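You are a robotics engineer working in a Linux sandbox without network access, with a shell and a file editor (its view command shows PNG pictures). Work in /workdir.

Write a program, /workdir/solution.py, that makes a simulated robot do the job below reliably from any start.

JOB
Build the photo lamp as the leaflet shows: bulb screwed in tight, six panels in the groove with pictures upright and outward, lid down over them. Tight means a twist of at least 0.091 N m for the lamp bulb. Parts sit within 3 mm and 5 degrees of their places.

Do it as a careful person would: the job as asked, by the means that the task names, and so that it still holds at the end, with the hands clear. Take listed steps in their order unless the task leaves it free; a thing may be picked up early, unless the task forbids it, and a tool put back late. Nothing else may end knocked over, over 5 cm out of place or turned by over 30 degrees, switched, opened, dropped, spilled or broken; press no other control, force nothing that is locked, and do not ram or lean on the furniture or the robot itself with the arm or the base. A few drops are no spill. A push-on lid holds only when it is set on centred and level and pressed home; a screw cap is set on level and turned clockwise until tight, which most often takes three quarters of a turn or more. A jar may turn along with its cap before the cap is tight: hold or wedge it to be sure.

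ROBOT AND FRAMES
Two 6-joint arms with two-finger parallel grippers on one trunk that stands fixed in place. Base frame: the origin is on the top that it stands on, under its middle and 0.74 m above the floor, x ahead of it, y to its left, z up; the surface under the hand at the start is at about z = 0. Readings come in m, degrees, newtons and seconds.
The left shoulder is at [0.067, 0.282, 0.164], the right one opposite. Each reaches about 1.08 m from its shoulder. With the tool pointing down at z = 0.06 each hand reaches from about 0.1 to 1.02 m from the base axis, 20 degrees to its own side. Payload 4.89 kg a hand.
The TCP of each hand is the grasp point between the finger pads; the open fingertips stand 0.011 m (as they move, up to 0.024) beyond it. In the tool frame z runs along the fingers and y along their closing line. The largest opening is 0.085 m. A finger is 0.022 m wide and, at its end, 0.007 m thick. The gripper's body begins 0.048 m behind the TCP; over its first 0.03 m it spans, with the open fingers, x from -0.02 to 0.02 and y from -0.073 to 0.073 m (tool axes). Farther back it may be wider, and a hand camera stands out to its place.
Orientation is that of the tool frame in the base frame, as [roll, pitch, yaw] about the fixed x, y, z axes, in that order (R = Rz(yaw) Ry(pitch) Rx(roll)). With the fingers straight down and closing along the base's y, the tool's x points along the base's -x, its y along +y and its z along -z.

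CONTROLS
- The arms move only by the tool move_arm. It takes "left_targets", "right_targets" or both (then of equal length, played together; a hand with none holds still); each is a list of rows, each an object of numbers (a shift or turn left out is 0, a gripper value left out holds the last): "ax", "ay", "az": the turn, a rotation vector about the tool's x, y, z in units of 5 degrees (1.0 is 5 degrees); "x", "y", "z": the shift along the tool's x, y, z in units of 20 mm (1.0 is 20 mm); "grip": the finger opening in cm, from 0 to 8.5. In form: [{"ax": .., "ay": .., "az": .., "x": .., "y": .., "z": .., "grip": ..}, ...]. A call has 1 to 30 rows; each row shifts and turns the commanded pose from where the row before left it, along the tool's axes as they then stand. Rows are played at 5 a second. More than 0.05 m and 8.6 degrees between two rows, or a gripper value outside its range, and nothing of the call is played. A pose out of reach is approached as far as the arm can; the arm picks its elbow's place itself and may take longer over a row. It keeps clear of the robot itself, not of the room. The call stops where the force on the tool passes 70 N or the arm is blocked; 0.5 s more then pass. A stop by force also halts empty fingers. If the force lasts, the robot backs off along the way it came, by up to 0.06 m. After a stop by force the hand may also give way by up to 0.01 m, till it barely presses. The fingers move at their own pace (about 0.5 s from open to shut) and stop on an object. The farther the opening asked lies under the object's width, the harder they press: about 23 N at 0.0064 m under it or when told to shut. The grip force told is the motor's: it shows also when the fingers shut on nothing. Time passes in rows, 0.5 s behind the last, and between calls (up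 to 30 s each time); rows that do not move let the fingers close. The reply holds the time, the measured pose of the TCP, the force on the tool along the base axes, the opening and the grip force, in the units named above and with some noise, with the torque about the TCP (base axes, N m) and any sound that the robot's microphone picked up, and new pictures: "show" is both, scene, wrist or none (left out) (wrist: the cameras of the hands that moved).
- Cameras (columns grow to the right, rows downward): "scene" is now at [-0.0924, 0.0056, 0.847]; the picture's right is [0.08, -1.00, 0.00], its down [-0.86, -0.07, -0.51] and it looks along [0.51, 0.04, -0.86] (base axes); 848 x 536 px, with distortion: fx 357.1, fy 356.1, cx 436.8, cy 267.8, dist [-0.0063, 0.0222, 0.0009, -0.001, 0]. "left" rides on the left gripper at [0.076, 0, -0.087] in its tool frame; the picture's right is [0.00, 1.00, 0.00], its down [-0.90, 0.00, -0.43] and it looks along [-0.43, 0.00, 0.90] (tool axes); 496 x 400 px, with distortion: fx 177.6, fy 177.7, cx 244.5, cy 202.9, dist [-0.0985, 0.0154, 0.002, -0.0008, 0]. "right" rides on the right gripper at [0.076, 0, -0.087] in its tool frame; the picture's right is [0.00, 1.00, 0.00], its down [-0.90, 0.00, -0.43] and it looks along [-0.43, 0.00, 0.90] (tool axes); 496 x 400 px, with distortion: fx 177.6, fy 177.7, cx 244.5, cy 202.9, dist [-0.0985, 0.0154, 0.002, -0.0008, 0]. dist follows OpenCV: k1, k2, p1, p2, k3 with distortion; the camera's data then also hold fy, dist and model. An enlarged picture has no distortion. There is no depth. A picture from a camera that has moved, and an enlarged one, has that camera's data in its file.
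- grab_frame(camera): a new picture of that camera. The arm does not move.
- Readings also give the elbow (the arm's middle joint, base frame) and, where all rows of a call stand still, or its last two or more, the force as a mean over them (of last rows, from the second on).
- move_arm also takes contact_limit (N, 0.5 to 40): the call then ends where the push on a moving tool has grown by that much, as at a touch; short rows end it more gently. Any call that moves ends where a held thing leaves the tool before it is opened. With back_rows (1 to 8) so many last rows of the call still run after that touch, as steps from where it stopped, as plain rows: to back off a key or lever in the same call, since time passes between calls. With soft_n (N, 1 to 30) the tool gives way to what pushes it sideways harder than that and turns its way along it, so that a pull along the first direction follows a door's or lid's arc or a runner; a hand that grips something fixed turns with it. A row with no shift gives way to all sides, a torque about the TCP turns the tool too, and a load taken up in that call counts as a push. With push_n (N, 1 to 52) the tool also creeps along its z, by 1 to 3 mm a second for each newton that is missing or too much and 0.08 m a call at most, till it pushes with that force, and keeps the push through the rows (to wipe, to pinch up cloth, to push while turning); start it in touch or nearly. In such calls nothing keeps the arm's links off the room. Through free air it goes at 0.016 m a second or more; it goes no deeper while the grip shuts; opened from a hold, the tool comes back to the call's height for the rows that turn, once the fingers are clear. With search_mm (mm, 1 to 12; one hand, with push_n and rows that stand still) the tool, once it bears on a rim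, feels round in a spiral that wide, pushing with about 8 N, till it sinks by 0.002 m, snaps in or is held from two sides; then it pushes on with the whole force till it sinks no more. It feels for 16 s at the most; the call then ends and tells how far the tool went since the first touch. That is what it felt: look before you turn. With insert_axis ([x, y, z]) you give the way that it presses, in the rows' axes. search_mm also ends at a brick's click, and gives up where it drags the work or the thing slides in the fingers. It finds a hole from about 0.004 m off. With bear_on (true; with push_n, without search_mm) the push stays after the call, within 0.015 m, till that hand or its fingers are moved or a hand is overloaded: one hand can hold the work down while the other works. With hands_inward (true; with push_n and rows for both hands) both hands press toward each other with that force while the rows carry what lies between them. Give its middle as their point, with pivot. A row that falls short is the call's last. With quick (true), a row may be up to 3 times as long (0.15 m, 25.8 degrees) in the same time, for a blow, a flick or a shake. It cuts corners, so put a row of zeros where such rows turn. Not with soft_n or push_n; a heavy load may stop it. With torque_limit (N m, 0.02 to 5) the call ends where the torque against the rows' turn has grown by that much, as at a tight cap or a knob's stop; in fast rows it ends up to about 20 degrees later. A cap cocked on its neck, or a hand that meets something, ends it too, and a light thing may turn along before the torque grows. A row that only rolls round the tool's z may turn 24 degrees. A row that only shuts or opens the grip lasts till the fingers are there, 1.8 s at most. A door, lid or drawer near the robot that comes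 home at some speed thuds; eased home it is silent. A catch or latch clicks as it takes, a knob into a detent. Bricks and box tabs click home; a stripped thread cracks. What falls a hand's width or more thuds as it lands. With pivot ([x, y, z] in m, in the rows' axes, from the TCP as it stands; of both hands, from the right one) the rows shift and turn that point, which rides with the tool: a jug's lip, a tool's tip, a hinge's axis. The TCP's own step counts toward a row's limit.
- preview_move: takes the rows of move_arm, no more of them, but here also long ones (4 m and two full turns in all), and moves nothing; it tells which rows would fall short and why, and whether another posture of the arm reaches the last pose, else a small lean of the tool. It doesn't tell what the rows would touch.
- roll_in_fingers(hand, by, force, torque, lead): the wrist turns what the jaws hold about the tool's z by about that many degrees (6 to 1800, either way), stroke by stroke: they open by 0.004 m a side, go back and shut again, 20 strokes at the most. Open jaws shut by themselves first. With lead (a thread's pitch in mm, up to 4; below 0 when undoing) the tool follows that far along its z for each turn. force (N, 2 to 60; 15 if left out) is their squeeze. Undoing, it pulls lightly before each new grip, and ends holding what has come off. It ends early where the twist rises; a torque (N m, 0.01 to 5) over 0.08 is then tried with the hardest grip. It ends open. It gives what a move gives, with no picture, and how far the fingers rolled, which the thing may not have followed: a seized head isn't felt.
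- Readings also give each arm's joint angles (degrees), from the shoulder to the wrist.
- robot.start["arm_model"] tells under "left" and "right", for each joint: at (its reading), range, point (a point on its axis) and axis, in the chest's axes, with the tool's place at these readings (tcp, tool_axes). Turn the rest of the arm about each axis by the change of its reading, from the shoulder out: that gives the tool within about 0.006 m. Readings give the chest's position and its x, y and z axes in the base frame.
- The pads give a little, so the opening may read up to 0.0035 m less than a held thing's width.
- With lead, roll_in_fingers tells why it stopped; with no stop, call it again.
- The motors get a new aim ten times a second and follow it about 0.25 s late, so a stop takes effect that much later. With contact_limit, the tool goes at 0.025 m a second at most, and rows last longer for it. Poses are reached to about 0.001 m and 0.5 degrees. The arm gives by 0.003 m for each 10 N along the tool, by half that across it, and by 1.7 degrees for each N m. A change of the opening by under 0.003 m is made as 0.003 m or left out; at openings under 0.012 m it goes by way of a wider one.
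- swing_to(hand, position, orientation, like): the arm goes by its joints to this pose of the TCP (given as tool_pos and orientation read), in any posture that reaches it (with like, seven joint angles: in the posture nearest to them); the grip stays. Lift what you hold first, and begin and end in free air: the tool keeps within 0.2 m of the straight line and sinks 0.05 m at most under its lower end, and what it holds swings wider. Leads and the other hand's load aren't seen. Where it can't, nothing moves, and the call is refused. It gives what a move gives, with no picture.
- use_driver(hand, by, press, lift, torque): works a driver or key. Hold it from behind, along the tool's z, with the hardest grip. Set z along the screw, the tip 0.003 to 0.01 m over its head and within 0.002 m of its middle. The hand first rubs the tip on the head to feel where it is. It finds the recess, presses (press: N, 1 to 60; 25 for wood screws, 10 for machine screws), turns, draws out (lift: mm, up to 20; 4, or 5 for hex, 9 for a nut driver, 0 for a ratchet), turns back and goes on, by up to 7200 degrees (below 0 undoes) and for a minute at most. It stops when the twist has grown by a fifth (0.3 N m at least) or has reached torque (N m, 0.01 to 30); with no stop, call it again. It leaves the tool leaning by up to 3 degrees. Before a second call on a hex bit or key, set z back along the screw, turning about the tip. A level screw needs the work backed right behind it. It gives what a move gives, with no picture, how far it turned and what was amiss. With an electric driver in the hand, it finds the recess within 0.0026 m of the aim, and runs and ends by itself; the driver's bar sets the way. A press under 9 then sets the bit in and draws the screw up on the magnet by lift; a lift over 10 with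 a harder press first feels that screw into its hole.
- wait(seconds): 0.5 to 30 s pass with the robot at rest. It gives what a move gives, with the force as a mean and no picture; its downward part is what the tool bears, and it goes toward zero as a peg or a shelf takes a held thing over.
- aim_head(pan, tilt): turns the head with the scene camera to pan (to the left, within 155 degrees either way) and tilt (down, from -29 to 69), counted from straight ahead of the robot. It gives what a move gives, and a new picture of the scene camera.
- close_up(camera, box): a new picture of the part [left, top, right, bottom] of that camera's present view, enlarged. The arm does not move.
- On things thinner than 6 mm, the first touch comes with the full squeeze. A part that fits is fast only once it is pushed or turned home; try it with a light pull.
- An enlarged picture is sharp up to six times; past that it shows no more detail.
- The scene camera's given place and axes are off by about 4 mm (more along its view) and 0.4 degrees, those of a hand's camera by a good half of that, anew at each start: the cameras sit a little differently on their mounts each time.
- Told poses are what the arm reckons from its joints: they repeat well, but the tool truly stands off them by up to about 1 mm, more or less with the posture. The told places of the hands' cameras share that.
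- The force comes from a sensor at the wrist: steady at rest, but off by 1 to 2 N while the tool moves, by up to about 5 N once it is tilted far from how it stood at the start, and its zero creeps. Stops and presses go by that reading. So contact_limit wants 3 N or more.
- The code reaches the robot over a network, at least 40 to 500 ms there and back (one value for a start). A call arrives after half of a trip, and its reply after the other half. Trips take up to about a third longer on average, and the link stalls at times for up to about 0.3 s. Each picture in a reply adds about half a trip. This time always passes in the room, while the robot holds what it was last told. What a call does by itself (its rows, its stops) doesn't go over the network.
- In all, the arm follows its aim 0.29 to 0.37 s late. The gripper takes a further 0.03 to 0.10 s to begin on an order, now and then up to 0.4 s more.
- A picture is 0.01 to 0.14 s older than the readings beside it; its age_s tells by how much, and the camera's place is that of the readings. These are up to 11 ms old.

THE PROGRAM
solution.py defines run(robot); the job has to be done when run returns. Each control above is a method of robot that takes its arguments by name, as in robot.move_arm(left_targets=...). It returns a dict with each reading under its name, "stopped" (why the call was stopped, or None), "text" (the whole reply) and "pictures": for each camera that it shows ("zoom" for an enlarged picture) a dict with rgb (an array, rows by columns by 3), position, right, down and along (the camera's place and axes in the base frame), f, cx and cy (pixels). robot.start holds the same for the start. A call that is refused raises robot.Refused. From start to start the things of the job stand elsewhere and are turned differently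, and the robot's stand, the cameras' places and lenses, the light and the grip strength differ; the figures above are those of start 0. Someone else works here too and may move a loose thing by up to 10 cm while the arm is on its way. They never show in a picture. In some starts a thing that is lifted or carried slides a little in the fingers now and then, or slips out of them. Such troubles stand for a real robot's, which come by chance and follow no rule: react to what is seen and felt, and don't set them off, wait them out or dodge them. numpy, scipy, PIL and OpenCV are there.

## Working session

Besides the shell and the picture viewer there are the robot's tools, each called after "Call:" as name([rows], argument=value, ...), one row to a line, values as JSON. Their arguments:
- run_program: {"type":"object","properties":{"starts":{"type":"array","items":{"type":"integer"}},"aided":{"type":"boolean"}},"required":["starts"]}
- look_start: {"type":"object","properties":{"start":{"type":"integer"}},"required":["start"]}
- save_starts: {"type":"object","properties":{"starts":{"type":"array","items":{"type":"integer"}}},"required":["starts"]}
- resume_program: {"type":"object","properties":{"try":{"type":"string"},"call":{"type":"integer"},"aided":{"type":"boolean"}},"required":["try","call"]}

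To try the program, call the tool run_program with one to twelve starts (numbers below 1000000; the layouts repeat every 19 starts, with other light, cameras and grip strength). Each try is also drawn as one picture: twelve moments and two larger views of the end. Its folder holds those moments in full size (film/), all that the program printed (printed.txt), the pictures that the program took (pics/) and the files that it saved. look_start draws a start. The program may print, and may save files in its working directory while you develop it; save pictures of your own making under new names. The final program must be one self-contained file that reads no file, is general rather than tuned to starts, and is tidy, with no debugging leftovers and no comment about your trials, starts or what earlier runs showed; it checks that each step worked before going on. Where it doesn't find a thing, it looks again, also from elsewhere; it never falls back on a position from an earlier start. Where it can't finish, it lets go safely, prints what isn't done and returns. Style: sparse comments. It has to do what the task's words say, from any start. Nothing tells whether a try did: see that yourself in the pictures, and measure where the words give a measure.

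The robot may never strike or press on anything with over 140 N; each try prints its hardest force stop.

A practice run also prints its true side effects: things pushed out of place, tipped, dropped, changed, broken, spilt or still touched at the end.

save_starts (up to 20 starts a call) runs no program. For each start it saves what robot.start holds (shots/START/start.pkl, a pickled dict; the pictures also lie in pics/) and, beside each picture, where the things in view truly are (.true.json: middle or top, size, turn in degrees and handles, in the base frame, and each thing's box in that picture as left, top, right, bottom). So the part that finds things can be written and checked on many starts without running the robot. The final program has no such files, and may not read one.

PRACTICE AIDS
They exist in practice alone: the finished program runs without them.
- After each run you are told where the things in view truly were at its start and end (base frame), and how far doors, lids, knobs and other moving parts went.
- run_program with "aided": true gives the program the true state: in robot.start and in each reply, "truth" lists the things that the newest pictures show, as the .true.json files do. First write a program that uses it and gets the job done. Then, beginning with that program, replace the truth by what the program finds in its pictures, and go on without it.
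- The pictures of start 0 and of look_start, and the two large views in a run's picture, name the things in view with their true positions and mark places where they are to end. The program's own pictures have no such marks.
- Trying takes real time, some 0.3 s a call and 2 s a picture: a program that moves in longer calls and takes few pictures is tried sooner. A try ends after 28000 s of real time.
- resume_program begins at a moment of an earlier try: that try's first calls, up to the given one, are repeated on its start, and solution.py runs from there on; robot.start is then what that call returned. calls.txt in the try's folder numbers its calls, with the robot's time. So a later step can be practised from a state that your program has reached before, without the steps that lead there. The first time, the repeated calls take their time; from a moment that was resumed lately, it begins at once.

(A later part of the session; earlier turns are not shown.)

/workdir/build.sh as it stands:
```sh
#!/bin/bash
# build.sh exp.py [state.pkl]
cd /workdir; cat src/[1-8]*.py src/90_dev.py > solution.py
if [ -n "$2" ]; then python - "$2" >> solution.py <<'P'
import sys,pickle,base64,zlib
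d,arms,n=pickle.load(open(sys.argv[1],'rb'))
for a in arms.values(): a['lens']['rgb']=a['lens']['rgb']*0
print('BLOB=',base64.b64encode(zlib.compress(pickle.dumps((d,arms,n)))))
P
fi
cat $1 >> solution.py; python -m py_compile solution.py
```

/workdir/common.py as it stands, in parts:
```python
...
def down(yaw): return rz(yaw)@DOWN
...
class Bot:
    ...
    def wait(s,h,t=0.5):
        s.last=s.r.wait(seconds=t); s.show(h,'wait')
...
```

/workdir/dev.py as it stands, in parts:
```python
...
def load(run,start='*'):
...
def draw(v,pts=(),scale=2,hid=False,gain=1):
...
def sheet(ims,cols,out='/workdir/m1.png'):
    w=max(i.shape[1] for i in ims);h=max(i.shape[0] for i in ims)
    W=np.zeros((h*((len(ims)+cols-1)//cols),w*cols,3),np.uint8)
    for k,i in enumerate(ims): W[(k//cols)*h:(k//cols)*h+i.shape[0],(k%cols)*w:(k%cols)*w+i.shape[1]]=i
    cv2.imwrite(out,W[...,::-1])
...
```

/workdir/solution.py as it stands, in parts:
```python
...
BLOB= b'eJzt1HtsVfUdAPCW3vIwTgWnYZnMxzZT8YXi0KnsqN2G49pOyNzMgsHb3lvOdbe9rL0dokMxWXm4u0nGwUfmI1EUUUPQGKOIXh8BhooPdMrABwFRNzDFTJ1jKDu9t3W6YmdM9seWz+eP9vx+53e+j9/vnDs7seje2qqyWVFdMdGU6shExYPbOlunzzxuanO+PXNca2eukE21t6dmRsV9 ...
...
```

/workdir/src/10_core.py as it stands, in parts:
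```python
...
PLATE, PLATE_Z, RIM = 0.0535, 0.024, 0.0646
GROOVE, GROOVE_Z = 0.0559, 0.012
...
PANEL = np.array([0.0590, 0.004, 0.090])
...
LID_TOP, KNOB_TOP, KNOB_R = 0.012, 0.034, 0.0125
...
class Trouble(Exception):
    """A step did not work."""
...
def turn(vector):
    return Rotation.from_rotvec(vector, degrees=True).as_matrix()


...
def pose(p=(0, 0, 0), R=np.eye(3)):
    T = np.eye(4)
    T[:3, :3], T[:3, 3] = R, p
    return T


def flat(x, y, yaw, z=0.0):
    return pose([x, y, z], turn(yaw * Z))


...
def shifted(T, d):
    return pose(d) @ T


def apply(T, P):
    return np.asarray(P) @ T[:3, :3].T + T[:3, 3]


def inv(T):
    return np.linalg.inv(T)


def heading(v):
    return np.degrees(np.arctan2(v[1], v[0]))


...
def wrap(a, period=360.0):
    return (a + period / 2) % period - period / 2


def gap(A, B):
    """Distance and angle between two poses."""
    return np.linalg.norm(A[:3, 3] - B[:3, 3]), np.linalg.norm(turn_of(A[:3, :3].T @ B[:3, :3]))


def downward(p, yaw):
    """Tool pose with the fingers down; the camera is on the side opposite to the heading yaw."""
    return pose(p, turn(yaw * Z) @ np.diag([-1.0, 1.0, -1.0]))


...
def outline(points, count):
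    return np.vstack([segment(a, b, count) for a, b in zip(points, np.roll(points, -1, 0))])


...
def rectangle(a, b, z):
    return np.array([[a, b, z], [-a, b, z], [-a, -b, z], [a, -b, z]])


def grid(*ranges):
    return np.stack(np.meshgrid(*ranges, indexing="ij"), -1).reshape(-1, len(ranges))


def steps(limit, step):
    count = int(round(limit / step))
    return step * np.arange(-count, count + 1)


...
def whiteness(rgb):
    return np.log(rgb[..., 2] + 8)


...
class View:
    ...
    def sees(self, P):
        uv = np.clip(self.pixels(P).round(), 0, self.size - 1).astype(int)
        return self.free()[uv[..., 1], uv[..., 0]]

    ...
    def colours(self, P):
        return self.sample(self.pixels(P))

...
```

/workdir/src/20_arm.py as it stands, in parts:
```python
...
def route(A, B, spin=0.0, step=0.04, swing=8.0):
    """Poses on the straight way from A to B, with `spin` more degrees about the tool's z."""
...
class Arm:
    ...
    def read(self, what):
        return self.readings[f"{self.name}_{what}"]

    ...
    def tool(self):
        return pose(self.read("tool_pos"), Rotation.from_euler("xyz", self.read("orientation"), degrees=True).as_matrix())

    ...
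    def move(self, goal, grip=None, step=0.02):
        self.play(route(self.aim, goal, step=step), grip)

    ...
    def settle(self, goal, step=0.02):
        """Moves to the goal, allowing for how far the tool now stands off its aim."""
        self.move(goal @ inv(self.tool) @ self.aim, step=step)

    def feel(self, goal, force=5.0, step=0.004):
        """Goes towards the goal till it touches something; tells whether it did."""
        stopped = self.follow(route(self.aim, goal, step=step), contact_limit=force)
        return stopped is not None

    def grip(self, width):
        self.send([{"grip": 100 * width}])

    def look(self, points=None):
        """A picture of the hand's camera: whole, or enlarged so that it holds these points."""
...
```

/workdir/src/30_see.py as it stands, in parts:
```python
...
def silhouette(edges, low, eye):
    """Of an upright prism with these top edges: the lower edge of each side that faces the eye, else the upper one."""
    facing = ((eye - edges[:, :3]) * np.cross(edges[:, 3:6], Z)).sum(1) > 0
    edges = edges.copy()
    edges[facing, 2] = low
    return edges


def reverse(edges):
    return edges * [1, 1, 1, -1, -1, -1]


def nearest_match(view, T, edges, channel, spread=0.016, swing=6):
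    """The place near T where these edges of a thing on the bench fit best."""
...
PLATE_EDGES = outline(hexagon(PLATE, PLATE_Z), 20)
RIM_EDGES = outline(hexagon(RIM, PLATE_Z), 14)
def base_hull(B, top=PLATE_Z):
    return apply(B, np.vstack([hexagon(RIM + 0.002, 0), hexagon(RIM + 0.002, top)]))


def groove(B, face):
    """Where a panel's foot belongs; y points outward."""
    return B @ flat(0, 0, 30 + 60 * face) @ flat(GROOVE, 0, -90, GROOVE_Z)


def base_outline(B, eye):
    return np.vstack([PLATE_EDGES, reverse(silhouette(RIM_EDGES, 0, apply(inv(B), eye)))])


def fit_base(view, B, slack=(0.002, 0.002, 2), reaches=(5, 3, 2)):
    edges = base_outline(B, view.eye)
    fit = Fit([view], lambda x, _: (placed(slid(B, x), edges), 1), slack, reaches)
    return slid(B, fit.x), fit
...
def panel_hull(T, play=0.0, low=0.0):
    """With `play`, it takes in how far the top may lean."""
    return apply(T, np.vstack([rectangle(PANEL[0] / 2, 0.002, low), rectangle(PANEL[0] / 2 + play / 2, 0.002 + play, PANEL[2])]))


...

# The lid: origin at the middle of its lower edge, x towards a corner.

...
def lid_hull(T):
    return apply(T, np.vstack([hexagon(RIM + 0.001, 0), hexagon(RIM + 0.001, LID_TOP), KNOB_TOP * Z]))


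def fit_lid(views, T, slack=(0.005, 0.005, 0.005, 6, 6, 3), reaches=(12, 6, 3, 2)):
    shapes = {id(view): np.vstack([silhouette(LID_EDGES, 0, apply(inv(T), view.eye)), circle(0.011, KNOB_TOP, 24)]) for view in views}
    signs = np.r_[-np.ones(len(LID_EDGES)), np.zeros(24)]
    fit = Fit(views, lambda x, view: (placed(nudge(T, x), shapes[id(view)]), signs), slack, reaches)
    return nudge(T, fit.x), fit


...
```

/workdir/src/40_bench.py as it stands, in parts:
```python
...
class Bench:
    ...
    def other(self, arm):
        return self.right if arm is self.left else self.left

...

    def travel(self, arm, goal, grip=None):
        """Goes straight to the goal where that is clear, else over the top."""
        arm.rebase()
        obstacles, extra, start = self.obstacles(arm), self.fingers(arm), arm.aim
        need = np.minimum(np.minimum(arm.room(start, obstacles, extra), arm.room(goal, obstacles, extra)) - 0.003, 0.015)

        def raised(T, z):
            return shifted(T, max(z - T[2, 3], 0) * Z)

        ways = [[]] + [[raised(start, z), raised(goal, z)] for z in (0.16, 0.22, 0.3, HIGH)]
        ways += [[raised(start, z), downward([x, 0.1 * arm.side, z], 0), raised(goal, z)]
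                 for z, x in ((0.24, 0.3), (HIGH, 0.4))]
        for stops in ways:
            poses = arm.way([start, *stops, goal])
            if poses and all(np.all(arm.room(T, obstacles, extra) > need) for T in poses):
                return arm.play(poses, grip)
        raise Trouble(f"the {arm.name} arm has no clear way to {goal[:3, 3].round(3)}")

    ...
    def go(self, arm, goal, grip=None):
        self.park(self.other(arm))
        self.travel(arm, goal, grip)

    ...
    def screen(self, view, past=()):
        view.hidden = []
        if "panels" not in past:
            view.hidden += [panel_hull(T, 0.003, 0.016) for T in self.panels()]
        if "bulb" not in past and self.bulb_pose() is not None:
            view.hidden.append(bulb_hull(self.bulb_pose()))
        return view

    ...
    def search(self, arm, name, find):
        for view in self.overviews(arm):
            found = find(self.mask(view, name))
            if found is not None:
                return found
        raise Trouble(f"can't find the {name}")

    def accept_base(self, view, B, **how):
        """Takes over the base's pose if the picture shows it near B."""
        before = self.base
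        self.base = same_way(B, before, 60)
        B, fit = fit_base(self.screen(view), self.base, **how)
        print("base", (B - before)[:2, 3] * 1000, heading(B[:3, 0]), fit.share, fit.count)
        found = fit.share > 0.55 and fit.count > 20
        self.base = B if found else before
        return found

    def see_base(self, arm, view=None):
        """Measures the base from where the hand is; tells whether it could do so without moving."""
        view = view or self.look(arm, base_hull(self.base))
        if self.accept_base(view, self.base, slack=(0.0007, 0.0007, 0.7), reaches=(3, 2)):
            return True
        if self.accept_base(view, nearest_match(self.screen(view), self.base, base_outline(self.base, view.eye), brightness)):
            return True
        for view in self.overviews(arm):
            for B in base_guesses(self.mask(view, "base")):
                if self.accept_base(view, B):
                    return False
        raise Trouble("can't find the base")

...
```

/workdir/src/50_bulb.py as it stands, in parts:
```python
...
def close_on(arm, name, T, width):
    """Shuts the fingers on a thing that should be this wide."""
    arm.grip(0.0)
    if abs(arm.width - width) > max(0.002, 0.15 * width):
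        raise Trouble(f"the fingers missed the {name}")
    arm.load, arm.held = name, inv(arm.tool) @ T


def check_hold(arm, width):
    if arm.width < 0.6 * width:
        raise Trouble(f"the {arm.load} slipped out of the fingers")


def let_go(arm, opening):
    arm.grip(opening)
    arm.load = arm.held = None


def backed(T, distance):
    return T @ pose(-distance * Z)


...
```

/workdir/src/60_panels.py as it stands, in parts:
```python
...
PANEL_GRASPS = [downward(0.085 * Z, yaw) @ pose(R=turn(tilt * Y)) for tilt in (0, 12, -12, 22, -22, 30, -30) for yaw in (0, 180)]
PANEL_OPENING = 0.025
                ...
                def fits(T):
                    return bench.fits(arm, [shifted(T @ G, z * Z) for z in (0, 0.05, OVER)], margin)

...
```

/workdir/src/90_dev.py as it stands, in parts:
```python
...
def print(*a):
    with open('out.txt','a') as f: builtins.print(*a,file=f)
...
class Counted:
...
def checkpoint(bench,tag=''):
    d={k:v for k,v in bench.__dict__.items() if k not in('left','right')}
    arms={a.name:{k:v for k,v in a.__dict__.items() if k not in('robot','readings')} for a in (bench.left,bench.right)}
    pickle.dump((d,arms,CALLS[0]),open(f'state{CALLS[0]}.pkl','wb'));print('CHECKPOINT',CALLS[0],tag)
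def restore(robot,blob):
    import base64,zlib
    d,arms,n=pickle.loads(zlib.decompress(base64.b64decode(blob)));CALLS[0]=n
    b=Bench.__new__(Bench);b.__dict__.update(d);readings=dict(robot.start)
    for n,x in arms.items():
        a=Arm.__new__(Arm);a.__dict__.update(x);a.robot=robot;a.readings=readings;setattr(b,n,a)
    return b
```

View /workdir/m1.png

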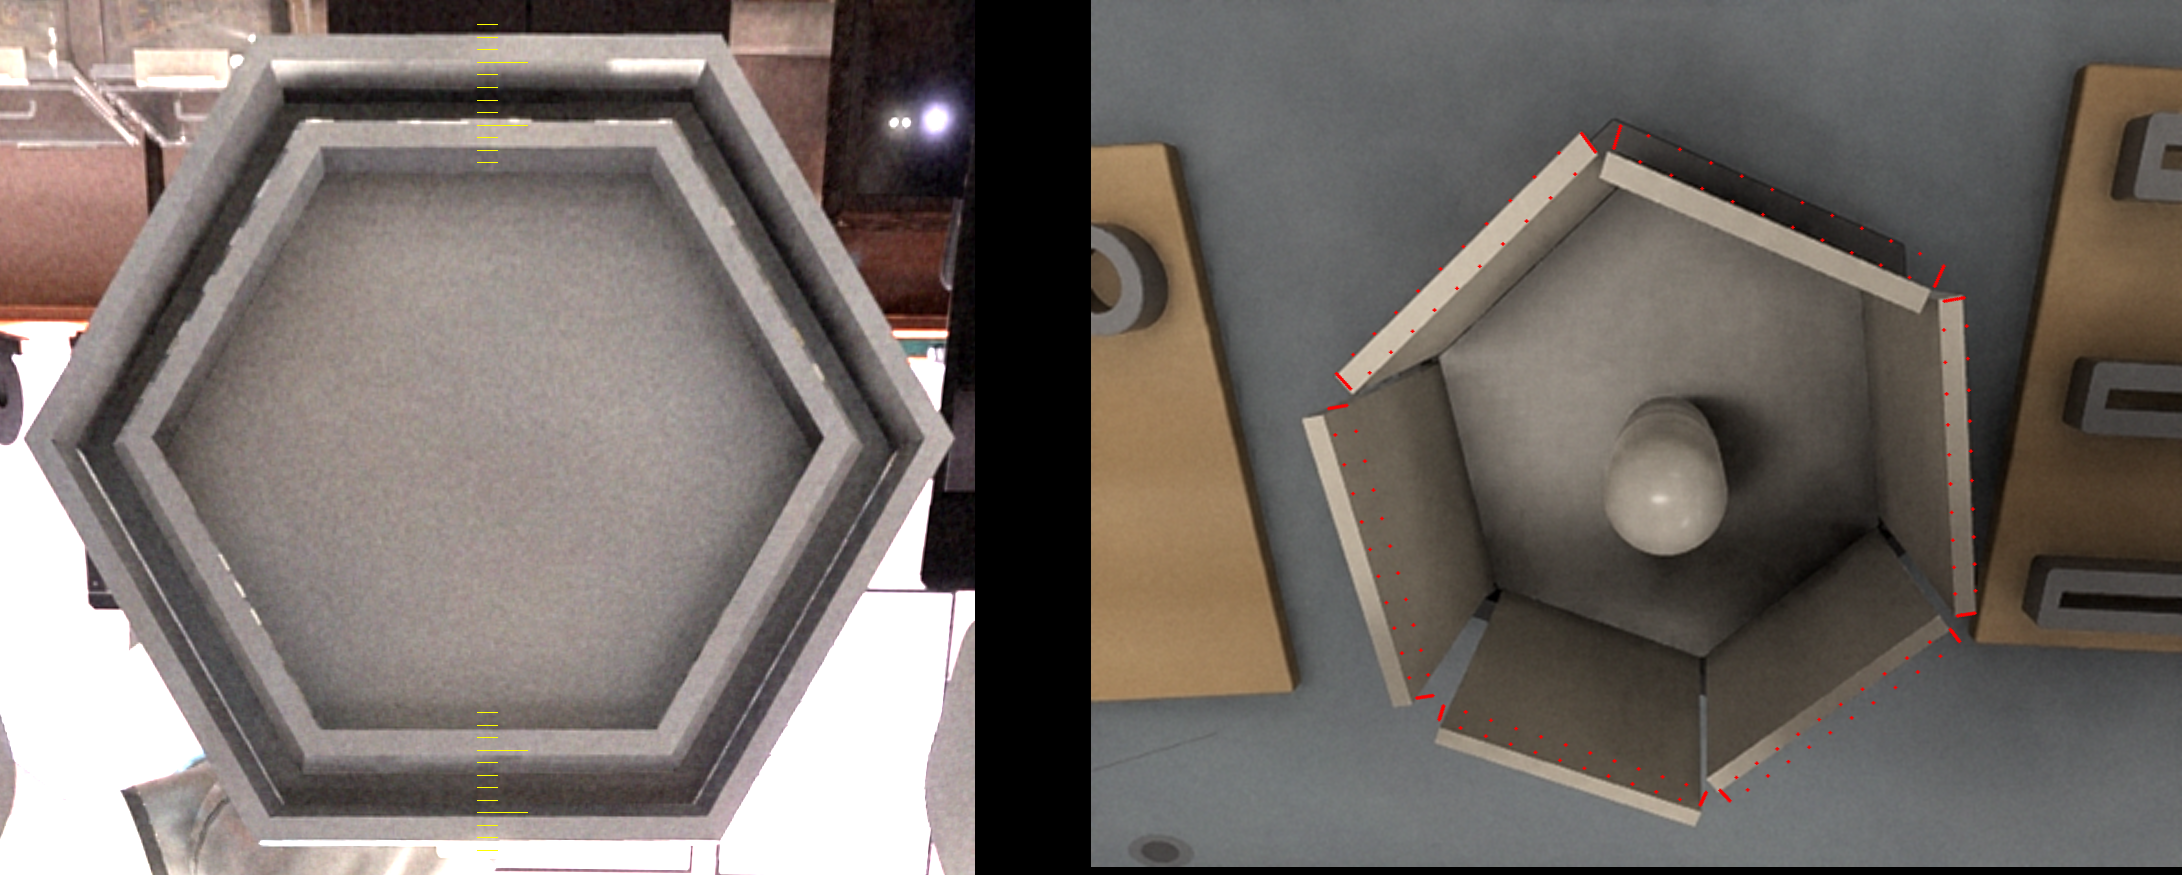

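```bash
cd /workdir
grep -A3 "foot after" runs/014_start4/out.txt | cut -c1-170; grep -B1 "foot after" runs/014_start4/out.txt | cut -c1-170; grep -E "PANEL|look" runs/014_start4/out.txt | cut -c1-14| tr '\n' ' '
cat > t5.py <<'E'
from dev import *
W=load(14);ims=[]
for i,w in enumerate(W[:27]):
    B=w.state['base'];F=w.state['filled']
    if not F or np.linalg.norm(w.tool[:2,3]-B[:2,3])>.09: continue
    P=np.vstack([outline(apply(groove(B,k),rectangle(PANEL[0]/2,.002,.09)),10)[:,:3] for k in F])
    im=draw(w,[(P,(255,0,0))],scale=1);cv2.putText(im,f'{i} {F}',(5,20),0,.6,(255,255,0),2);ims.append(im)
sheet(ims,4)
E
python t5.py
```

```text
foot after [-0.7571  0.0893 -0.2999]
  #118 grip l t 236.2 [0.2728, 0.0112, 0.0966] err [ 0.   0.  -0.1] [0. 0. 0.] F [-0.2, 0.1, 0.3] T 0.02 w 0.02 0.0  
  #119 go l t 238.1 [0.2726, 0.0115, 0.1471] err [-0.2  0.3  0.4] [0. 0. 0.] F [-0.7, 0.0, -0.6] T 0.01 w 0.02 0.0  
CHECKPOINT 119 panel
--
foot after [-0.0059  0.0686  0.1027]
  #136 grip l t 269.8 [0.3255, -0.0078, 0.0971] err [ 0.   0.  -0.1] [ 0.  -0.  -0.5] F [0.1, -0.6, 0.2] T 0.0 w 0.02 0.1  
  #137 go l t 271.6 [0.3252, -0.0076, 0.1475] err [-0.3  0.2  0.3] [ 0.  -0.  -0.5] F [0.5, 0.1, 0.2] T 0.0 w 0.02 0.0  
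CHECKPOINT 137 panel
--
foot after [-0.5496 -0.0982  0.0016]
  #154 grip l t 302.4 [0.2297, -0.0241, 0.0961] err [ 0.   0.  -0.1] [0. 0. 0.] F [0.1, -0.1, 0.3] T -0.02 w 0.02 0.1  
  #155 go l t 304.2 [0.229, -0.0237, 0.1457] err [-0.7  0.4 -0.5] [0. 0. 0.] F [-0.2, 0.0, -0.1] T -0.02 w 0.02 0.0  
CHECKPOINT 155 panel
--
foot after [-0.5874 -0.3962 -0.1   ]
  #172 grip l t 336.3 [0.3352, -0.062, 0.0972] err [ 0.   0.  -0.1] [-0.1  0.   0. ] F [0.2, -0.3, 1.1] T 0.01 w 0.02 0.0  
  #173 go l t 338.2 [0.3351, -0.0619, 0.1475] err [-0.1  0.1  0.2] [-0.1  0.   0. ] F [0.2, 0.7, 0.0] T -0.02 w 0.02 0.2  
CHECKPOINT 173 panel
--
foot after [-0.0195 -0.8134 -0.0007]
  #190 grip l t 366.8 [0.2394, -0.0797, 0.0974] err [ 0.   0.  -0.1] [0. 0. 0.] F [0.5, -0.1, 0.9] T 0.0 w 0.02 0.0  
  #191 go l t 368.7 [0.2389, -0.0798, 0.1477] err [-0.5 -0.1  0.2] [0. 0. 0.] F [0.2, 0.0, 0.5] T -0.02 w 0.02 0.0  
CHECKPOINT 191 panel
--
foot after [-0.3424  0.107  12.0068]
  #209 go l t 403.4 [0.2914, -0.1014, 0.1192] err [ 0.1  0.1 -0.1] [ 0.  -0.1  0. ] F [-0.4, -0.1, 0.1] T -0.02 w 0.0041 21.6  
  look 25 left
held panel 0.0
--
foot after [-0.4954 -0.7155 -0.0963]
  #215 grip l t 412.0 [0.2908, -0.1008, 0.0973] err [-0.4 -0.9  0.1] [0. 0. 0.] F [0.5, -0.4, 0.6] T -0.01 w 0.02 0.1  
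  #216 go l t 413.8 [0.2909, -0.1008, 0.1474] err [-0.3 -0.9  0.2] [0. 0. 0.] F [0.1, 0.1, 0.6] T -0.01 w 0.02 0.1  
CHECKPOINT 216 panel
  #117 go l t 235.0 [0.2728, 0.0112, 0.0967] err [0. 0. 0.] [0. 0. 0.] F [-0.2, 0.3, 0.7] T 0.02 w 0.0041 21.2 stopped in row 16 (left hand): the force on the tool change
foot after [-0.7571  0.0893 -0.2999]
--
  #135 go l t 268.5 [0.3255, -0.0078, 0.0972] err [0. 0. 0.] [0. 0. 0.] F [0.2, -0.7, 1.0] T -0.02 w 0.0041 21.7 stopped in row 16 (left hand): the force on the tool chan
foot after [-0.0059  0.0686  0.1027]
--
  #153 go l t 301.1 [0.2297, -0.0241, 0.0962] err [0. 0. 0.] [0. 0. 0.] F [0.4, -0.2, 0.8] T -0.02 w 0.0041 20.9 stopped in row 16 (left hand): the force on the tool chan
foot after [-0.5496 -0.0982  0.0016]
--
  #171 go l t 335.1 [0.3352, -0.062, 0.0973] err [0. 0. 0.] [0. 0. 0.] F [0.4, -0.1, 1.5] T 0.01 w 0.0041 20.9 stopped in row 16 (left hand): the force on the tool change
foot after [-0.5874 -0.3962 -0.1   ]
--
  #189 go l t 365.6 [0.2394, -0.0797, 0.0975] err [0. 0. 0.] [0. 0. 0.] F [0.5, -0.3, 1.0] T -0.03 w 0.0041 21.2 stopped in row 15 (left hand): the force on the tool chan
foot after [-0.0195 -0.8134 -0.0007]
--
  #208 go l t 402.3 [0.2913, -0.1015, 0.1093] err [0. 0. 0.] [0. 0. 0.] F [0.4, 0.3, 1.6] T 0.0 w 0.0041 21.5 stopped in row 5 (left hand): the force on the tool changed 
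foot after [-0.3424  0.107  12.0068]
--
  #214 go l t 410.7 [0.2912, -0.0999, 0.0972] err [0. 0. 0.] [0. 0. 0.] F [0.2, 1.2, 1.4] T -0.08 w 0.0041 21.6 stopped in row 16 (left hand): the force on the tool chang
foot after [-0.4954 -0.7155 -0.0963]
PANEL 1 left 5   look 0 left   look 1 left   look 2 left   look 3 left   look 4 left PANEL 0 left 2   look 5 left   look 6 left   look 7 left   look 8 left PANEL 2 left 4   look 9 left   look 10 left   look 11 left   look 12 left PANEL 5 left 1   look 13 left   look 14 left   look 15 left   look 16 left PANEL 3 left 3   look 17 left   look 18 left   look 19 left   look 20 left PANEL 4 left 0   look 21 left   look 22 left   look 23 left   look 24 left   look 25 left   look 26 left   look 27 righ   look 28 righ   look 29 righ   look 30 righ   look 31 left   look 32 left 
```

View /workdir/m1.png

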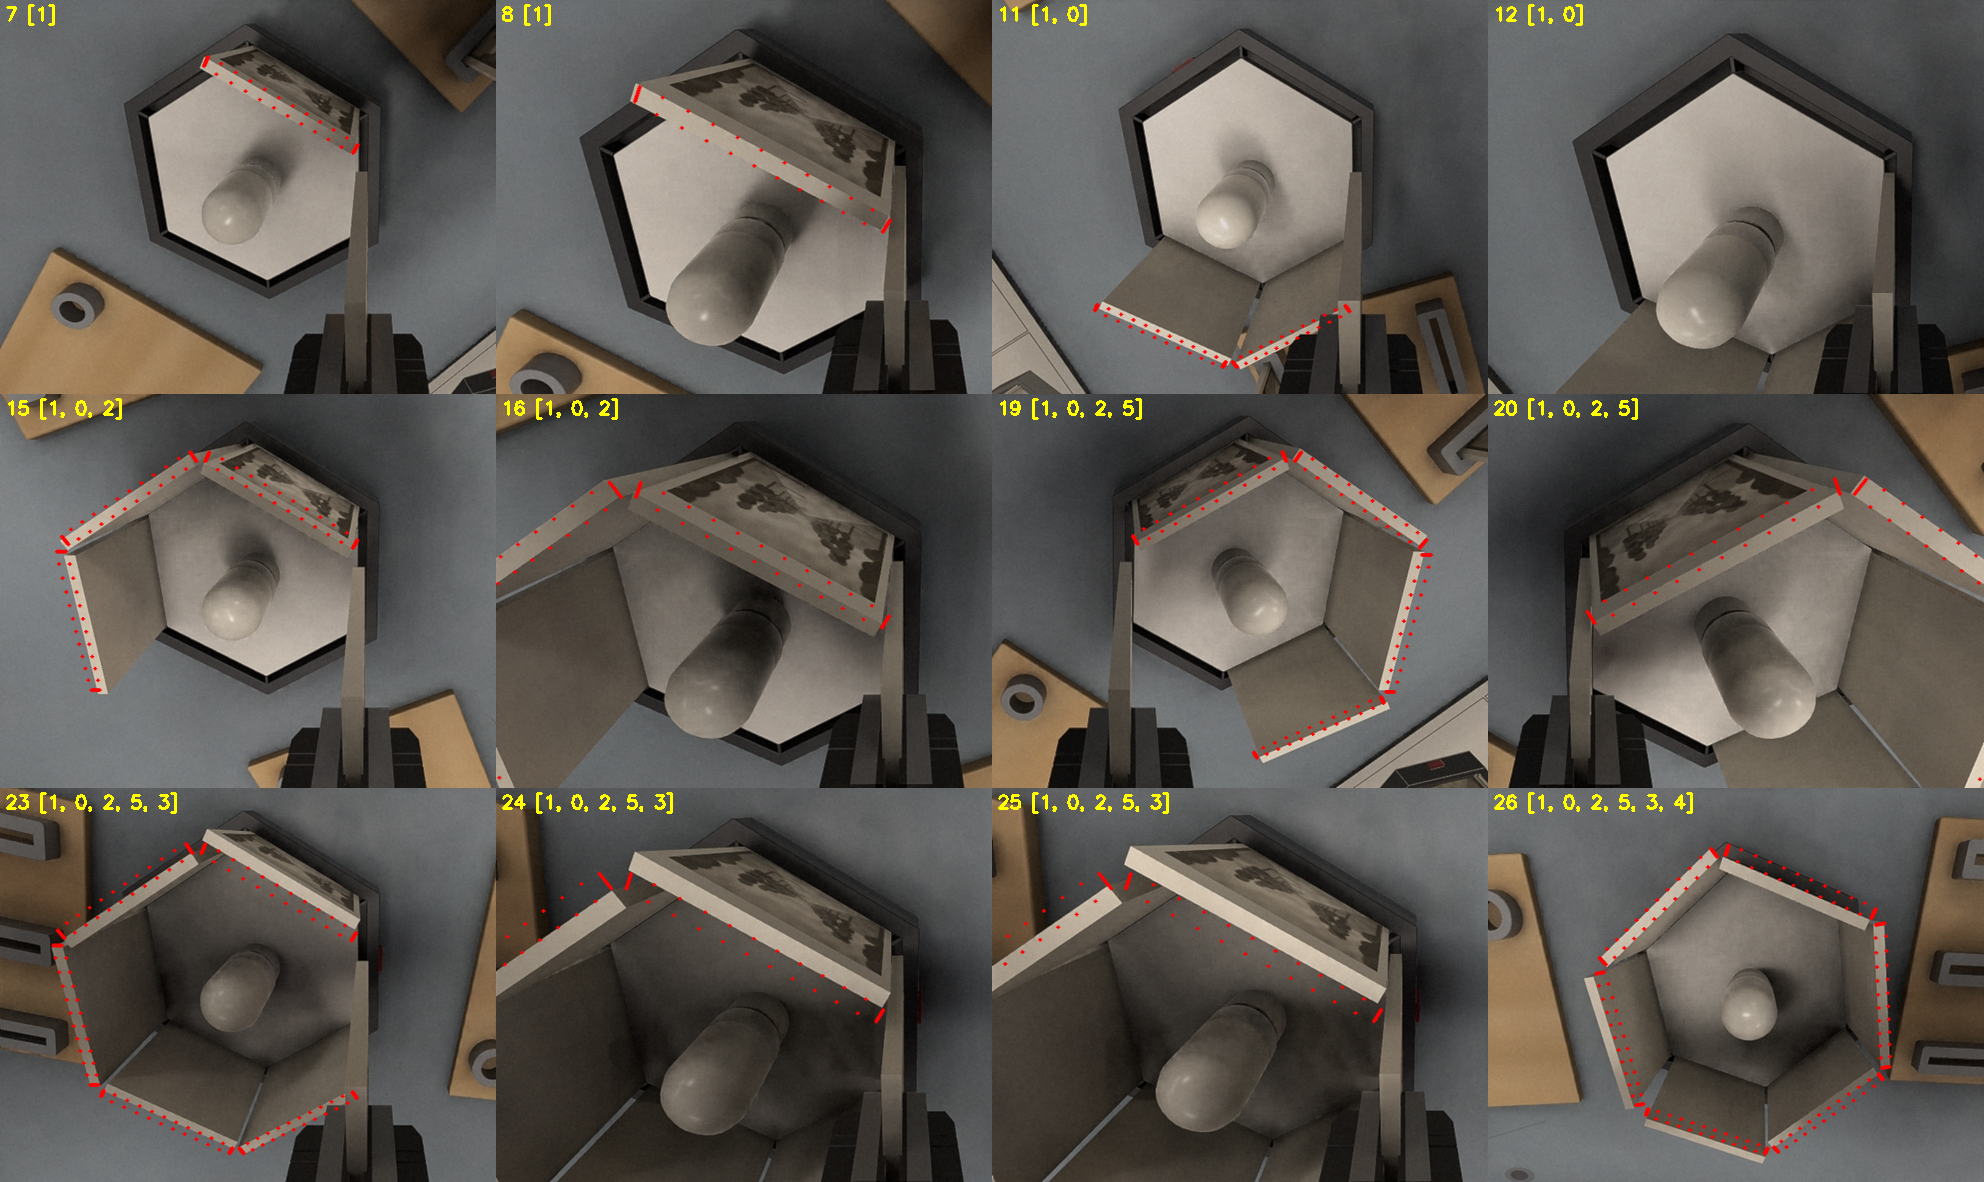

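```bash
cd /workdir; python - <<'E'
s=open('src/30_see.py').read()
s=s.replace('''# The lid: origin''','''def panel_lean(view, T, spread=0.009):
    """How far the top of the panel standing at T lies off along its y, and how clearly it shows."""
    tick = 0.0001
    s = steps(spread + 0.002, tick)
    P = apply(T, grid(steps(0.024, 0.002), s, [PANEL[2]]))
    strip = view.colours(P).reshape(-1, len(s), 3)
    seen = view.sees(P).reshape(-1, len(s)).all(1)
    if seen.sum() < 6:
        return 0.0, 0.0
    rise = gaussian_filter1d(whiteness(strip[seen]).mean(0), 3, order=1, mode="nearest") * 10
    width = int(round(PANEL[1] / tick))
    score = np.sqrt(np.maximum(rise[:-width], 0.01) * np.maximum(-rise[width:], 0.01))
    return s[score.argmax() + width // 2], score.max()


# The lid: origin''')
open('src/30_see.py','w').write(s)
E
cat > t5.py <<'E'
from dev import *
W=load(14);ims=[]
for i,w in enumerate(W[:27]):
    B=w.state['base'];F=w.state['filled'];w.hidden=[]
    if not F or np.linalg.norm(w.tool[:2,3]-B[:2,3])>.09: continue
    print(i,[(k,round(1000*a,1),round(b,2)) for k in F for a,b in [panel_lean(w,groove(B,k))]])
E
python t5.py
cat > exp.py <<'E'
def leans(b,arm):
    v=b.look(arm,base_hull(b.base,.11),past=("panels","bulb"))
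    print('LEAN',arm.readings['time'],[(round(1000*a,1),round(c,2)) for k in range(6) for a,c in [panel_lean(v,groove(b.base,k))]])
def run(robot):
    robot=Counted(robot);b=restore(robot,BLOB);arm=b.left
    try:
        def top(): b.go(arm,downward(b.base[:3,3]+[.07,0,.15],0),.025)
        top()
        for k in range(4):
            leans(b,arm);robot.wait(seconds=15)
        for face in (3,2,4):
            G=next(G for G in PANEL_GRASPS if b.fits(arm,[groove(b.base,face)@G]))
            T=groove(b.base,face)@G
            b.go(arm,shifted(T,.04*Z),.022);arm.settle(shifted(T,.03*Z));arm.settle(shifted(T,.004*Z));arm.grip(0.0);arm.grip(.02);arm.move(shifted(arm.aim,.05*Z))
            top();leans(b,arm)
        for k in range(4):
            robot.wait(seconds=15);leans(b,arm)
    except Exception: print(traceback.format_exc())
E
./build.sh exp.py runs/014_start4/state216.pkl
```

```text
7 [(1, -0.8, 0.12)]
8 [(1, 0.2, 0.37)]
11 [(1, 0.0, 0.0), (0, -2.2, 0.53)]
12 [(1, 0.0, 0.0), (0, 0.0, 0.0)]
15 [(1, -0.9, 0.43), (0, 3.7, 0.09), (2, -2.7, 0.46)]
16 [(1, 0.4, 0.24), (0, 0.9, 0.29), (2, 0.0, 0.0)]
19 [(1, 0.7, 0.5), (0, -3.1, 0.54), (2, -2.7, 0.4), (5, 3.8, 0.57)]
20 [(1, 0.1, 0.46), (0, 0.0, 0.0), (2, -3.1, 0.32), (5, 0.0, 0.0)]
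23 [(1, 0.1, 0.52), (0, -3.5, 0.96), (2, -3.7, 0.34), (5, 4.4, 0.6), (3, 0.0, 0.0)]
24 [(1, 0.0, 0.0), (0, -4.1, 1.16), (2, 0.0, 0.0), (5, 4.2, 0.79), (3, 0.0, 0.0)]
25 [(1, 0.0, 0.0), (0, -3.0, 1.19), (2, 0.0, 0.0), (5, 4.8, 0.79), (3, 0.0, 0.0)]
26 [(1, -0.4, 0.69), (0, -3.7, 0.1), (2, -4.5, 0.98), (5, 5.4, 0.42), (3, -0.4, 0.61), (4, 5.1, 0.49)]
```

Call:
resume_program(try="014_start4", call=216)

```text
start 4: the program ran to its end; ended at 589 s after 41 calls; force stops 0; side effects: none; picture: runs/016_start4/film.png
truly, at the start (base frame, m): photo lamp base middle [0.282, -0.043, 0.02], turned 9.0 degrees; photo panel middle [0.225, 0.204, 0.054], turned -93.0 degrees; photo panel middle [0.278, 0.201, 0.054], turned -93.0 degrees; photo panel middle [0.335, 0.199, 0.054], turned -93.0 degrees; photo panel middle [0.22, 0.104, 0.054], turned -93.0 degrees; photo panel middle [0.273, 0.101, 0.054], turned -93.0 degrees; photo panel middle [0.33, 0.099, 0.054], turned -93.0 degrees; photo lamp lid middle [0.333, -0.374, 0.025], turned 34.0 degrees; lamp bulb middle [0.29, -0.232, 0.022], turned 12.0 degrees; photo lamp leaflet middle [0.554, -0.107, 0.133], turned -93.0 degrees; lid board middle [0.293, -0.279, 0.012], turned -87.0 degrees; folded cleaning cloth middle [0.94, 0.36, 0.13], turned 180.0 degrees
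truly, at the end (base frame, m): photo lamp base middle [0.282, -0.044, 0.02], turned 10.0 degrees; photo panel middle [0.272, 0.011, 0.057], turned -170.0 degrees; photo panel middle [0.231, -0.025, 0.057], turned -110.0 degrees; photo panel middle [0.239, -0.079, 0.057], turned -50.0 degrees; photo panel middle [0.324, -0.009, 0.057], turned 130.0 degrees; photo panel middle [0.337, -0.063, 0.057], turned 70.0 degrees; photo panel middle [0.292, -0.097, 0.057], turned 10.0 degrees; photo lamp lid middle [0.333, -0.374, 0.025], turned 34.0 degrees; lamp bulb middle [0.282, -0.044, 0.06], turned 109.0 degrees; photo lamp leaflet middle [0.554, -0.107, 0.133], turned -93.0 degrees; panel board middle [0.275, 0.151, 0.012], turned -93.0 degrees; lid board middle [0.293, -0.279, 0.012], turned -87.0 degrees
```

```bash
cd /workdir; grep -E "LEAN|grip|Trace|Trouble" $(ls -d runs/* | tail -1)/out.txt | cut -c1-200
```

```text
LEAN 419.1 [(-4.0, 0.39), (-0.9, 0.68), (-4.9, 0.57), (-0.3, 0.61), (5.4, 0.56), (5.5, 0.29)]
LEAN 419.1 [(-4.0, 0.4), (-0.9, 0.68), (-4.8, 0.57), (-0.3, 0.61), (5.3, 0.56), (5.4, 0.29)]
LEAN 419.1 [(-4.0, 0.4), (-0.9, 0.68), (-4.8, 0.58), (-0.3, 0.62), (5.3, 0.56), (5.4, 0.29)]
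LEAN 419.1 [(-4.0, 0.4), (-0.8, 0.67), (-4.8, 0.57), (-0.2, 0.61), (5.4, 0.56), (5.4, 0.29)]
  #229 grip l t 489.4 [0.2399, -0.0801, 0.1004] err [ 0.2 -0.4 -1.1] [ 0.1 -0.  -0. ] F [0.4, 0.5, 1.0] T 0.01 w 0.0041 21.4  
  #230 grip l t 490.7 [0.2399, -0.0801, 0.1004] err [ 0.2 -0.4 -1.1] [ 0.1 -0.  -0. ] F [-0.4, 0.3, 0.7] T 0.03 w 0.02 0.0  
LEAN 494.5 [(-4.3, 0.39), (-0.9, 0.68), (-5.1, 0.57), (-1.9, 0.59), (5.3, 0.56), (5.3, 0.27)]
  #237 grip l t 501.0 [0.2295, -0.0254, 0.101] err [ 0.2 -0.6 -0.2] [-0.2 -0.2  0.2] F [-0.2, -0.1, 1.5] T -0.02 w 0.0041 21.1  
  #238 grip l t 502.3 [0.2295, -0.0254, 0.1009] err [ 0.2 -0.6 -0.3] [-0.2 -0.2  0.2] F [-0.3, -0.2, 1.0] T -0.01 w 0.02 0.0  
LEAN 506.4 [(-4.5, 0.37), (-0.8, 0.66), (-4.0, 0.56), (0.0, 0.6), (5.3, 0.55), (5.2, 0.26)]
  #245 grip l t 515.9 [0.2917, -0.0998, 0.1005] err [-0.8 -1.1 -0.8] [-0.1  0.1 -0.1] F [0.0, 0.5, 1.2] T 0.0 w 0.0041 21.2  
  #246 grip l t 517.1 [0.2917, -0.0998, 0.1004] err [-0.8 -1.1 -0.9] [-0.1  0.1 -0.1] F [0.2, 0.3, 0.6] T 0.01 w 0.02 0.1  
LEAN 523.9 [(-4.7, 0.37), (-0.6, 0.64), (-4.1, 0.56), (0.1, 0.61), (-4.2, 0.56), (5.1, 0.26)]
LEAN 523.9 [(-4.7, 0.38), (-0.7, 0.66), (-4.2, 0.58), (0.1, 0.61), (-4.2, 0.56), (5.0, 0.25)]
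LEAN 523.9 [(-4.7, 0.38), (-0.7, 0.66), (-4.2, 0.58), (0.1, 0.61), (-4.2, 0.56), (5.1, 0.25)]
LEAN 523.9 [(-4.7, 0.38), (-0.7, 0.65), (-4.2, 0.58), (0.1, 0.61), (-4.2, 0.56), (5.1, 0.25)]
LEAN 523.9 [(-4.7, 0.37), (-0.7, 0.65), (-4.2, 0.57), (0.1, 0.61), (-4.2, 0.56), (5.1, 0.25)]
```

```bash
cd /workdir
python - <<'E'
s=open('src/30_see.py').read()
s=s.replace('''    rise = gaussian_filter1d(whiteness(strip[seen]).mean(0), 3, order=1, mode="nearest") * 10
    width = int(round(PANEL[1] / tick))
    score = np.sqrt(np.maximum(rise[:-width], 0.01) * np.maximum(-rise[width:], 0.01))
''','''    profile = strip[seen].mean(0)
    rise = gaussian_filter1d(profile, 3, axis=0, order=1, mode="nearest") * 10 / profile.mean()
    width = int(round(PANEL[1] / tick))
    score = np.sqrt(np.maximum(rise[:-width].mean(1), 0.01) * np.maximum(-rise[width:].min(1), 0.01))
''')
s=s.replace('''def base_outline(B, eye):
    return np.vstack([PLATE_EDGES, reverse(silhouette(RIM_EDGES, 0, apply(inv(B), eye)))])


def fit_base(view, B, slack=(0.002, 0.002, 2), reaches=(5, 3, 2)):
    edges = base_outline(B, view.eye)
''','''def base_outline(B, eye, filled=()):
    """A panel on the near side hides the white plate's edge, but shows its own against the rim."""
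    inner = PLATE_EDGES.reshape(6, -1, 6).copy()
    for face in filled:
        if apply(inv(groove(B, face)), eye)[1] > 0:
            inner[face, :, :2] *= (GROOVE + PANEL[1] / 2) / PLATE
    return np.vstack([*inner, reverse(silhouette(RIM_EDGES, 0, apply(inv(B), eye)))])


def fit_base(view, B, filled=(), slack=(0.002, 0.002, 2), reaches=(5, 3, 2)):
    edges = base_outline(B, view.eye, filled)
''')
open('src/30_see.py','w').write(s)
s=open('src/40_bench.py').read()
s=s.replace("fit_base(self.screen(view), self.base, **how)","fit_base(self.screen(view), self.base, self.filled, **how)")
s=s.replace('''        if self.accept_base(view, nearest_match(self.screen(view), self.base, base_outline(self.base, view.eye), brightness)):
''','''        edges = base_outline(self.base, view.eye, self.filled)
        if self.accept_base(view, nearest_match(self.screen(view), self.base, edges, brightness)):
''')
s=s.replace("panel_hull(T, 0.003, 0.016)","panel_hull(T, 0.005, 0.016)")
s=s.replace('''    def travel(self''','''    def stand(self, arm, place, offset, margin=0.01):
        """An upright tool pose at this offset (tool axes) from a place, turned as little as fits."""
        now = heading(-arm.aim[:3, 0])
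        for yaw in sorted(range(-180, 180, 15), key=lambda yaw: abs(wrap(yaw - now))):
            T = downward(place, yaw) @ pose(offset)
            if self.fits(arm, [T], margin):
                return T
        raise Trouble(f"the {arm.name} arm can't get over {place.round(3)}")

    def travel(self''')
open('src/40_bench.py','w').write(s)
s=open('src/60_panels.py').read()
s=s.rstrip('\n')+'''


def see_leans(bench, arm):
    """How far the top of each panel lies outward of its place."""
    bench.go(arm, bench.stand(arm, bench.base[:3, 3], [0.03, 0, -0.16]), PANEL_OPENING)
    if not bench.see_base(arm):
        raise Trouble("the lamp has moved")
    bench.go(arm, bench.stand(arm, bench.base[:3, 3], [-0.072, 0, -0.16]))
    view = bench.look(arm, base_hull(bench.base, 0.11), past=("panels", "bulb"))
    leans, clearness = np.array([panel_lean(view, groove(bench.base, face)) for face in range(6)]).T
    print("LEANS", arm.name, leans * 1000, clearness)
    return leans


def right_panel(bench, arm, face, lean):
    """A panel tips over till a wall of the groove holds it. Tipped fully one way, its foot lies at the other wall;
    nudged from there just past upright, it rests on that wall."""
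    def tool_for(y, z=0.02):
        return groove(bench.base, face) @ pose([0, y, z]) @ G

    G = next((G for G in PANEL_GRASPS if bench.fits(arm, [groove(bench.base, face) @ pose(z * Z) @ G for z in (0.02, 0.05)], 0.008)), None)
    if G is None:
        return
    bench.go(arm, tool_for(0, 0.05), PANEL_OPENING)
    arm.settle(tool_for(0, 0.034))
    side, play = np.sign(lean), (arm.width - PANEL[1]) / 2
    if not arm.feel(tool_for(0) @ inv(arm.tool) @ arm.aim):
        if abs(lean) < 0.004:
            arm.settle(tool_for(side * play))
            arm.settle(tool_for(side * (play + 0.0043)), 0.001)
        arm.settle(tool_for(-side * (play - 0.002)), 0.002)
        arm.settle(tool_for(-side * (play + 0.0009)), 0.0007)
        print("nudged", face, lean * 1000, ((inv(groove(bench.base, face)) @ arm.tool)[1, 3] + side * play) * 1000)
    arm.play(route(arm.aim, tool_for(0)) + route(tool_for(0), tool_for(0, 0.05)))


def right_the_panels(bench, arm):
    """Gives the leans that are left."""
    leans = see_leans(bench, arm)
    for allowed in (0.0015, 0.0017, 0.002, 0.002):
        if np.abs(leans).max() < allowed:
            break
        for face in np.argsort(leans):
            if abs(leans[face]) >= allowed:
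                right_panel(bench, arm, face, leans[face])
        leans = see_leans(bench, arm)
    return leans


'''
open('src/60_panels.py','w').write(s)
E
cat > src/70_lid.py <<'E'
# ---------------------------------------------------------------- the lid

# Tool poses in the lid's axes, the upright ones first.
LID_GRASPS = [downward(0.0215 * Z, yaw) @ pose(R=turn(tilt * Y)) @ pose(-(0.016 + 0.0001 * abs(tilt)) * Z)
              for tilt in (0, 10, -10, 18, -18, 26, -26, 34, -34) for yaw in range(0, 360, 30)]
LID_OPENING = 0.05
PANEL_TOP = GROOVE_Z + PANEL[2]


def lid_seats(bench, arm, G):
    """The lid's places on top of the panels that the arm reaches with this grasp."""
    seats = [bench.base @ flat(0, 0, yaw, PANEL_TOP) for yaw in range(0, 360, 60)]
    return [T for T in seats if bench.fits(arm, [shifted(T @ G, z * Z) for z in (-0.01, 0.04)], 0.008)]


def plan_lid(bench):
    for arm in (bench.right, bench.left):
        for G in LID_GRASPS:
            if bench.fits(arm, [shifted(bench.lid @ G, z * Z) for z in (0, 0.06, 0.12)]) and lid_seats(bench, arm, G):
                return arm, G
    raise Trouble("the lid is out of reach")


def pick_lid(bench):
    arm, G = plan_lid(bench)
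    views = []
    for height in (0.12, 0.06):
        bench.go(arm, shifted(bench.lid @ G, height * Z), LID_OPENING)
        views.append(bench.look(arm, lid_hull(bench.lid)))
        T, fit = fit_lid(views, bench.lid, reaches=(20, 10, 4, 2))
        print("lid", fit.x, fit.share, T[:3, 3], T[:3, 2])
        if fit.good[-1].sum() < 0.55 * fit.seen[-1].sum():
            raise Trouble("the lid has moved")
        bench.lid = T
    grasp = bench.lid @ G
    arm.move(backed(grasp, 0.03))
    if arm.feel(grasp @ inv(arm.tool) @ arm.aim) and gap(arm.tool, grasp)[0] > 0.004:
        raise Trouble("something is in the way of the fingers at the lid")
    close_on(arm, "lid", bench.lid, 2 * KNOB_R)
    bench.lid = None
    arm.move(shifted(arm.aim, 0.06 * Z), step=0.01)
    see_held_lid(bench, arm)
    return arm


def see_held_lid(bench, arm):
    check_hold(arm, 2 * KNOB_R)
    T = arm.tool @ arm.held
    T, fit = fit_lid([bench.look(arm, lid_hull(T), past=("load", "panels", "bulb"))], T, (0.002, 0.002, 0.002, 2, 2, 2), (20, 10, 4, 2))
    print("held lid", fit.x, fit.share, fit.count)
    if fit.share > 0.55:
        arm.held = inv(arm.tool) @ T


def seat_lid(bench, arm, leans):
    """Lowers the lid over the panels; tells whether it went down."""
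    before = bench.base
    bench.go(arm, bench.stand(arm, bench.base[:3, 3], [-0.15, 0, -0.25]))
    if not bench.see_base(arm):
        raise Trouble("the lamp has moved")
    if gap(before, bench.base)[0] < 0.0025:
        bench.base = before
    normals = np.array([groove(bench.base, face)[:3, 1] for face in range(6)])
    shifts = grid(steps(0.003, 0.0002), steps(0.003, 0.0002), [0.0])
    shift = shifts[((shifts @ normals.T - leans) ** 4).sum(1).argmin()]
    seat = shifted(min(lid_seats(bench, arm, inv(arm.held)), key=lambda T: gap(T, arm.aim @ arm.held)[1]), shift)

    def tool_for(height, offset=np.zeros(3)):
        return shifted(seat, offset + height * Z) @ inv(arm.held)

    def depth():
        return PANEL_TOP - (arm.tool @ arm.held)[2, 3]

    bench.go(arm, tool_for(0.03))
    for offset in [np.zeros(3), *(0.0015 * normals[[0, 2, 4]])]:
        see_held_lid(bench, arm)
        for height in (0.008, 0.003):
            arm.settle(tool_for(height, offset), 0.006)
        arm.feel(shifted(arm.aim, -0.016 * Z), 5.0, 0.001)
        print("lid depth", depth() * 1000, (inv(seat) @ arm.tool @ arm.held)[:2, 3] * 1000)
        if depth() > 0.004:
            arm.feel(shifted(arm.aim, -0.008 * Z), 12.0, 0.001)
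            print("pressed", depth() * 1000)
            bench.lid = arm.tool @ arm.held
            let_go(arm, LID_OPENING)
            arm.move(backed(arm.aim, 0.05), step=0.01)
            return True
        arm.move(tool_for(0.02), step=0.005)
    return False


def fit_the_lid(bench):
    bench.lid = bench.search(bench.right, "lid", find_lid)
    arm = plan_lid(bench)[0]
    leans = right_the_panels(bench, arm)
    arm = pick_lid(bench)
    for _ in range(3):
        if seat_lid(bench, arm, leans):
            return
        leans = right_the_panels(bench, bench.other(arm))
    raise Trouble("the lid does not go down over the panels")


E
cat > exp.py <<'E'
def run(robot):
    robot=Counted(robot);b=restore(robot,BLOB)
    try:
        fit_the_lid(b);checkpoint(b,'lid')
        b.go(b.right,b.stand(b.right,b.base[:3,3],[.05,0,-.19]),.085);v=b.look(b.right,base_hull(b.base,.13),past=('panels','bulb'))
        T,fit=fit_lid([v],b.lid);print(fit.x,fit.share,inv(b.base)@T)
    except Exception: print(traceback.format_exc())
E
./build.sh exp.py runs/014_start4/state216.pkl
```

```text
(no output)
```

Call:
resume_program(try="014_start4", call=216)

```text
start 4: the program ran to its end; ended at 995 s after 337 calls; force stops 0; side effects: none; picture: runs/017_start4/film.png
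truly, at the start (base frame, m): photo lamp base middle [0.282, -0.043, 0.02], turned 9.0 degrees; photo panel middle [0.225, 0.204, 0.054], turned -93.0 degrees; photo panel middle [0.278, 0.201, 0.054], turned -93.0 degrees; photo panel middle [0.335, 0.199, 0.054], turned -93.0 degrees; photo panel middle [0.22, 0.104, 0.054], turned -93.0 degrees; photo panel middle [0.273, 0.101, 0.054], turned -93.0 degrees; photo panel middle [0.33, 0.099, 0.054], turned -93.0 degrees; photo lamp lid middle [0.333, -0.374, 0.025], turned 34.0 degrees; lamp bulb middle [0.29, -0.232, 0.022], turned 12.0 degrees; photo lamp leaflet middle [0.554, -0.107, 0.133], turned -93.0 degrees; lid board middle [0.293, -0.279, 0.012], turned -87.0 degrees; folded cleaning cloth middle [0.94, 0.36, 0.13], turned 180.0 degrees
truly, at the end (base frame, m): photo lamp base middle [0.282, -0.044, 0.02], turned 9.0 degrees; photo panel middle [0.273, 0.011, 0.057], turned -170.0 degrees; photo panel middle [0.232, -0.025, 0.057], turned -111.0 degrees; photo panel middle [0.24, -0.078, 0.057], turned -51.0 degrees; photo panel middle [0.326, -0.007, 0.057], turned 129.0 degrees; photo panel middle [0.337, -0.063, 0.057], turned 69.0 degrees; photo panel middle [0.292, -0.099, 0.057], turned 9.0 degrees; photo lamp lid middle [0.286, -0.044, 0.111], turned 130.0 degrees; lamp bulb middle [0.282, -0.044, 0.06], turned 109.0 degrees; lid board middle [0.293, -0.279, 0.012], turned -87.0 degrees; photo lamp leaflet middle [0.554, -0.107, 0.133], turned -93.0 degrees; panel board middle [0.275, 0.151, 0.012], turned -93.0 degrees; folded cleaning cloth middle [0.94, 0.36, 0.13], turned 180.0 degrees
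```

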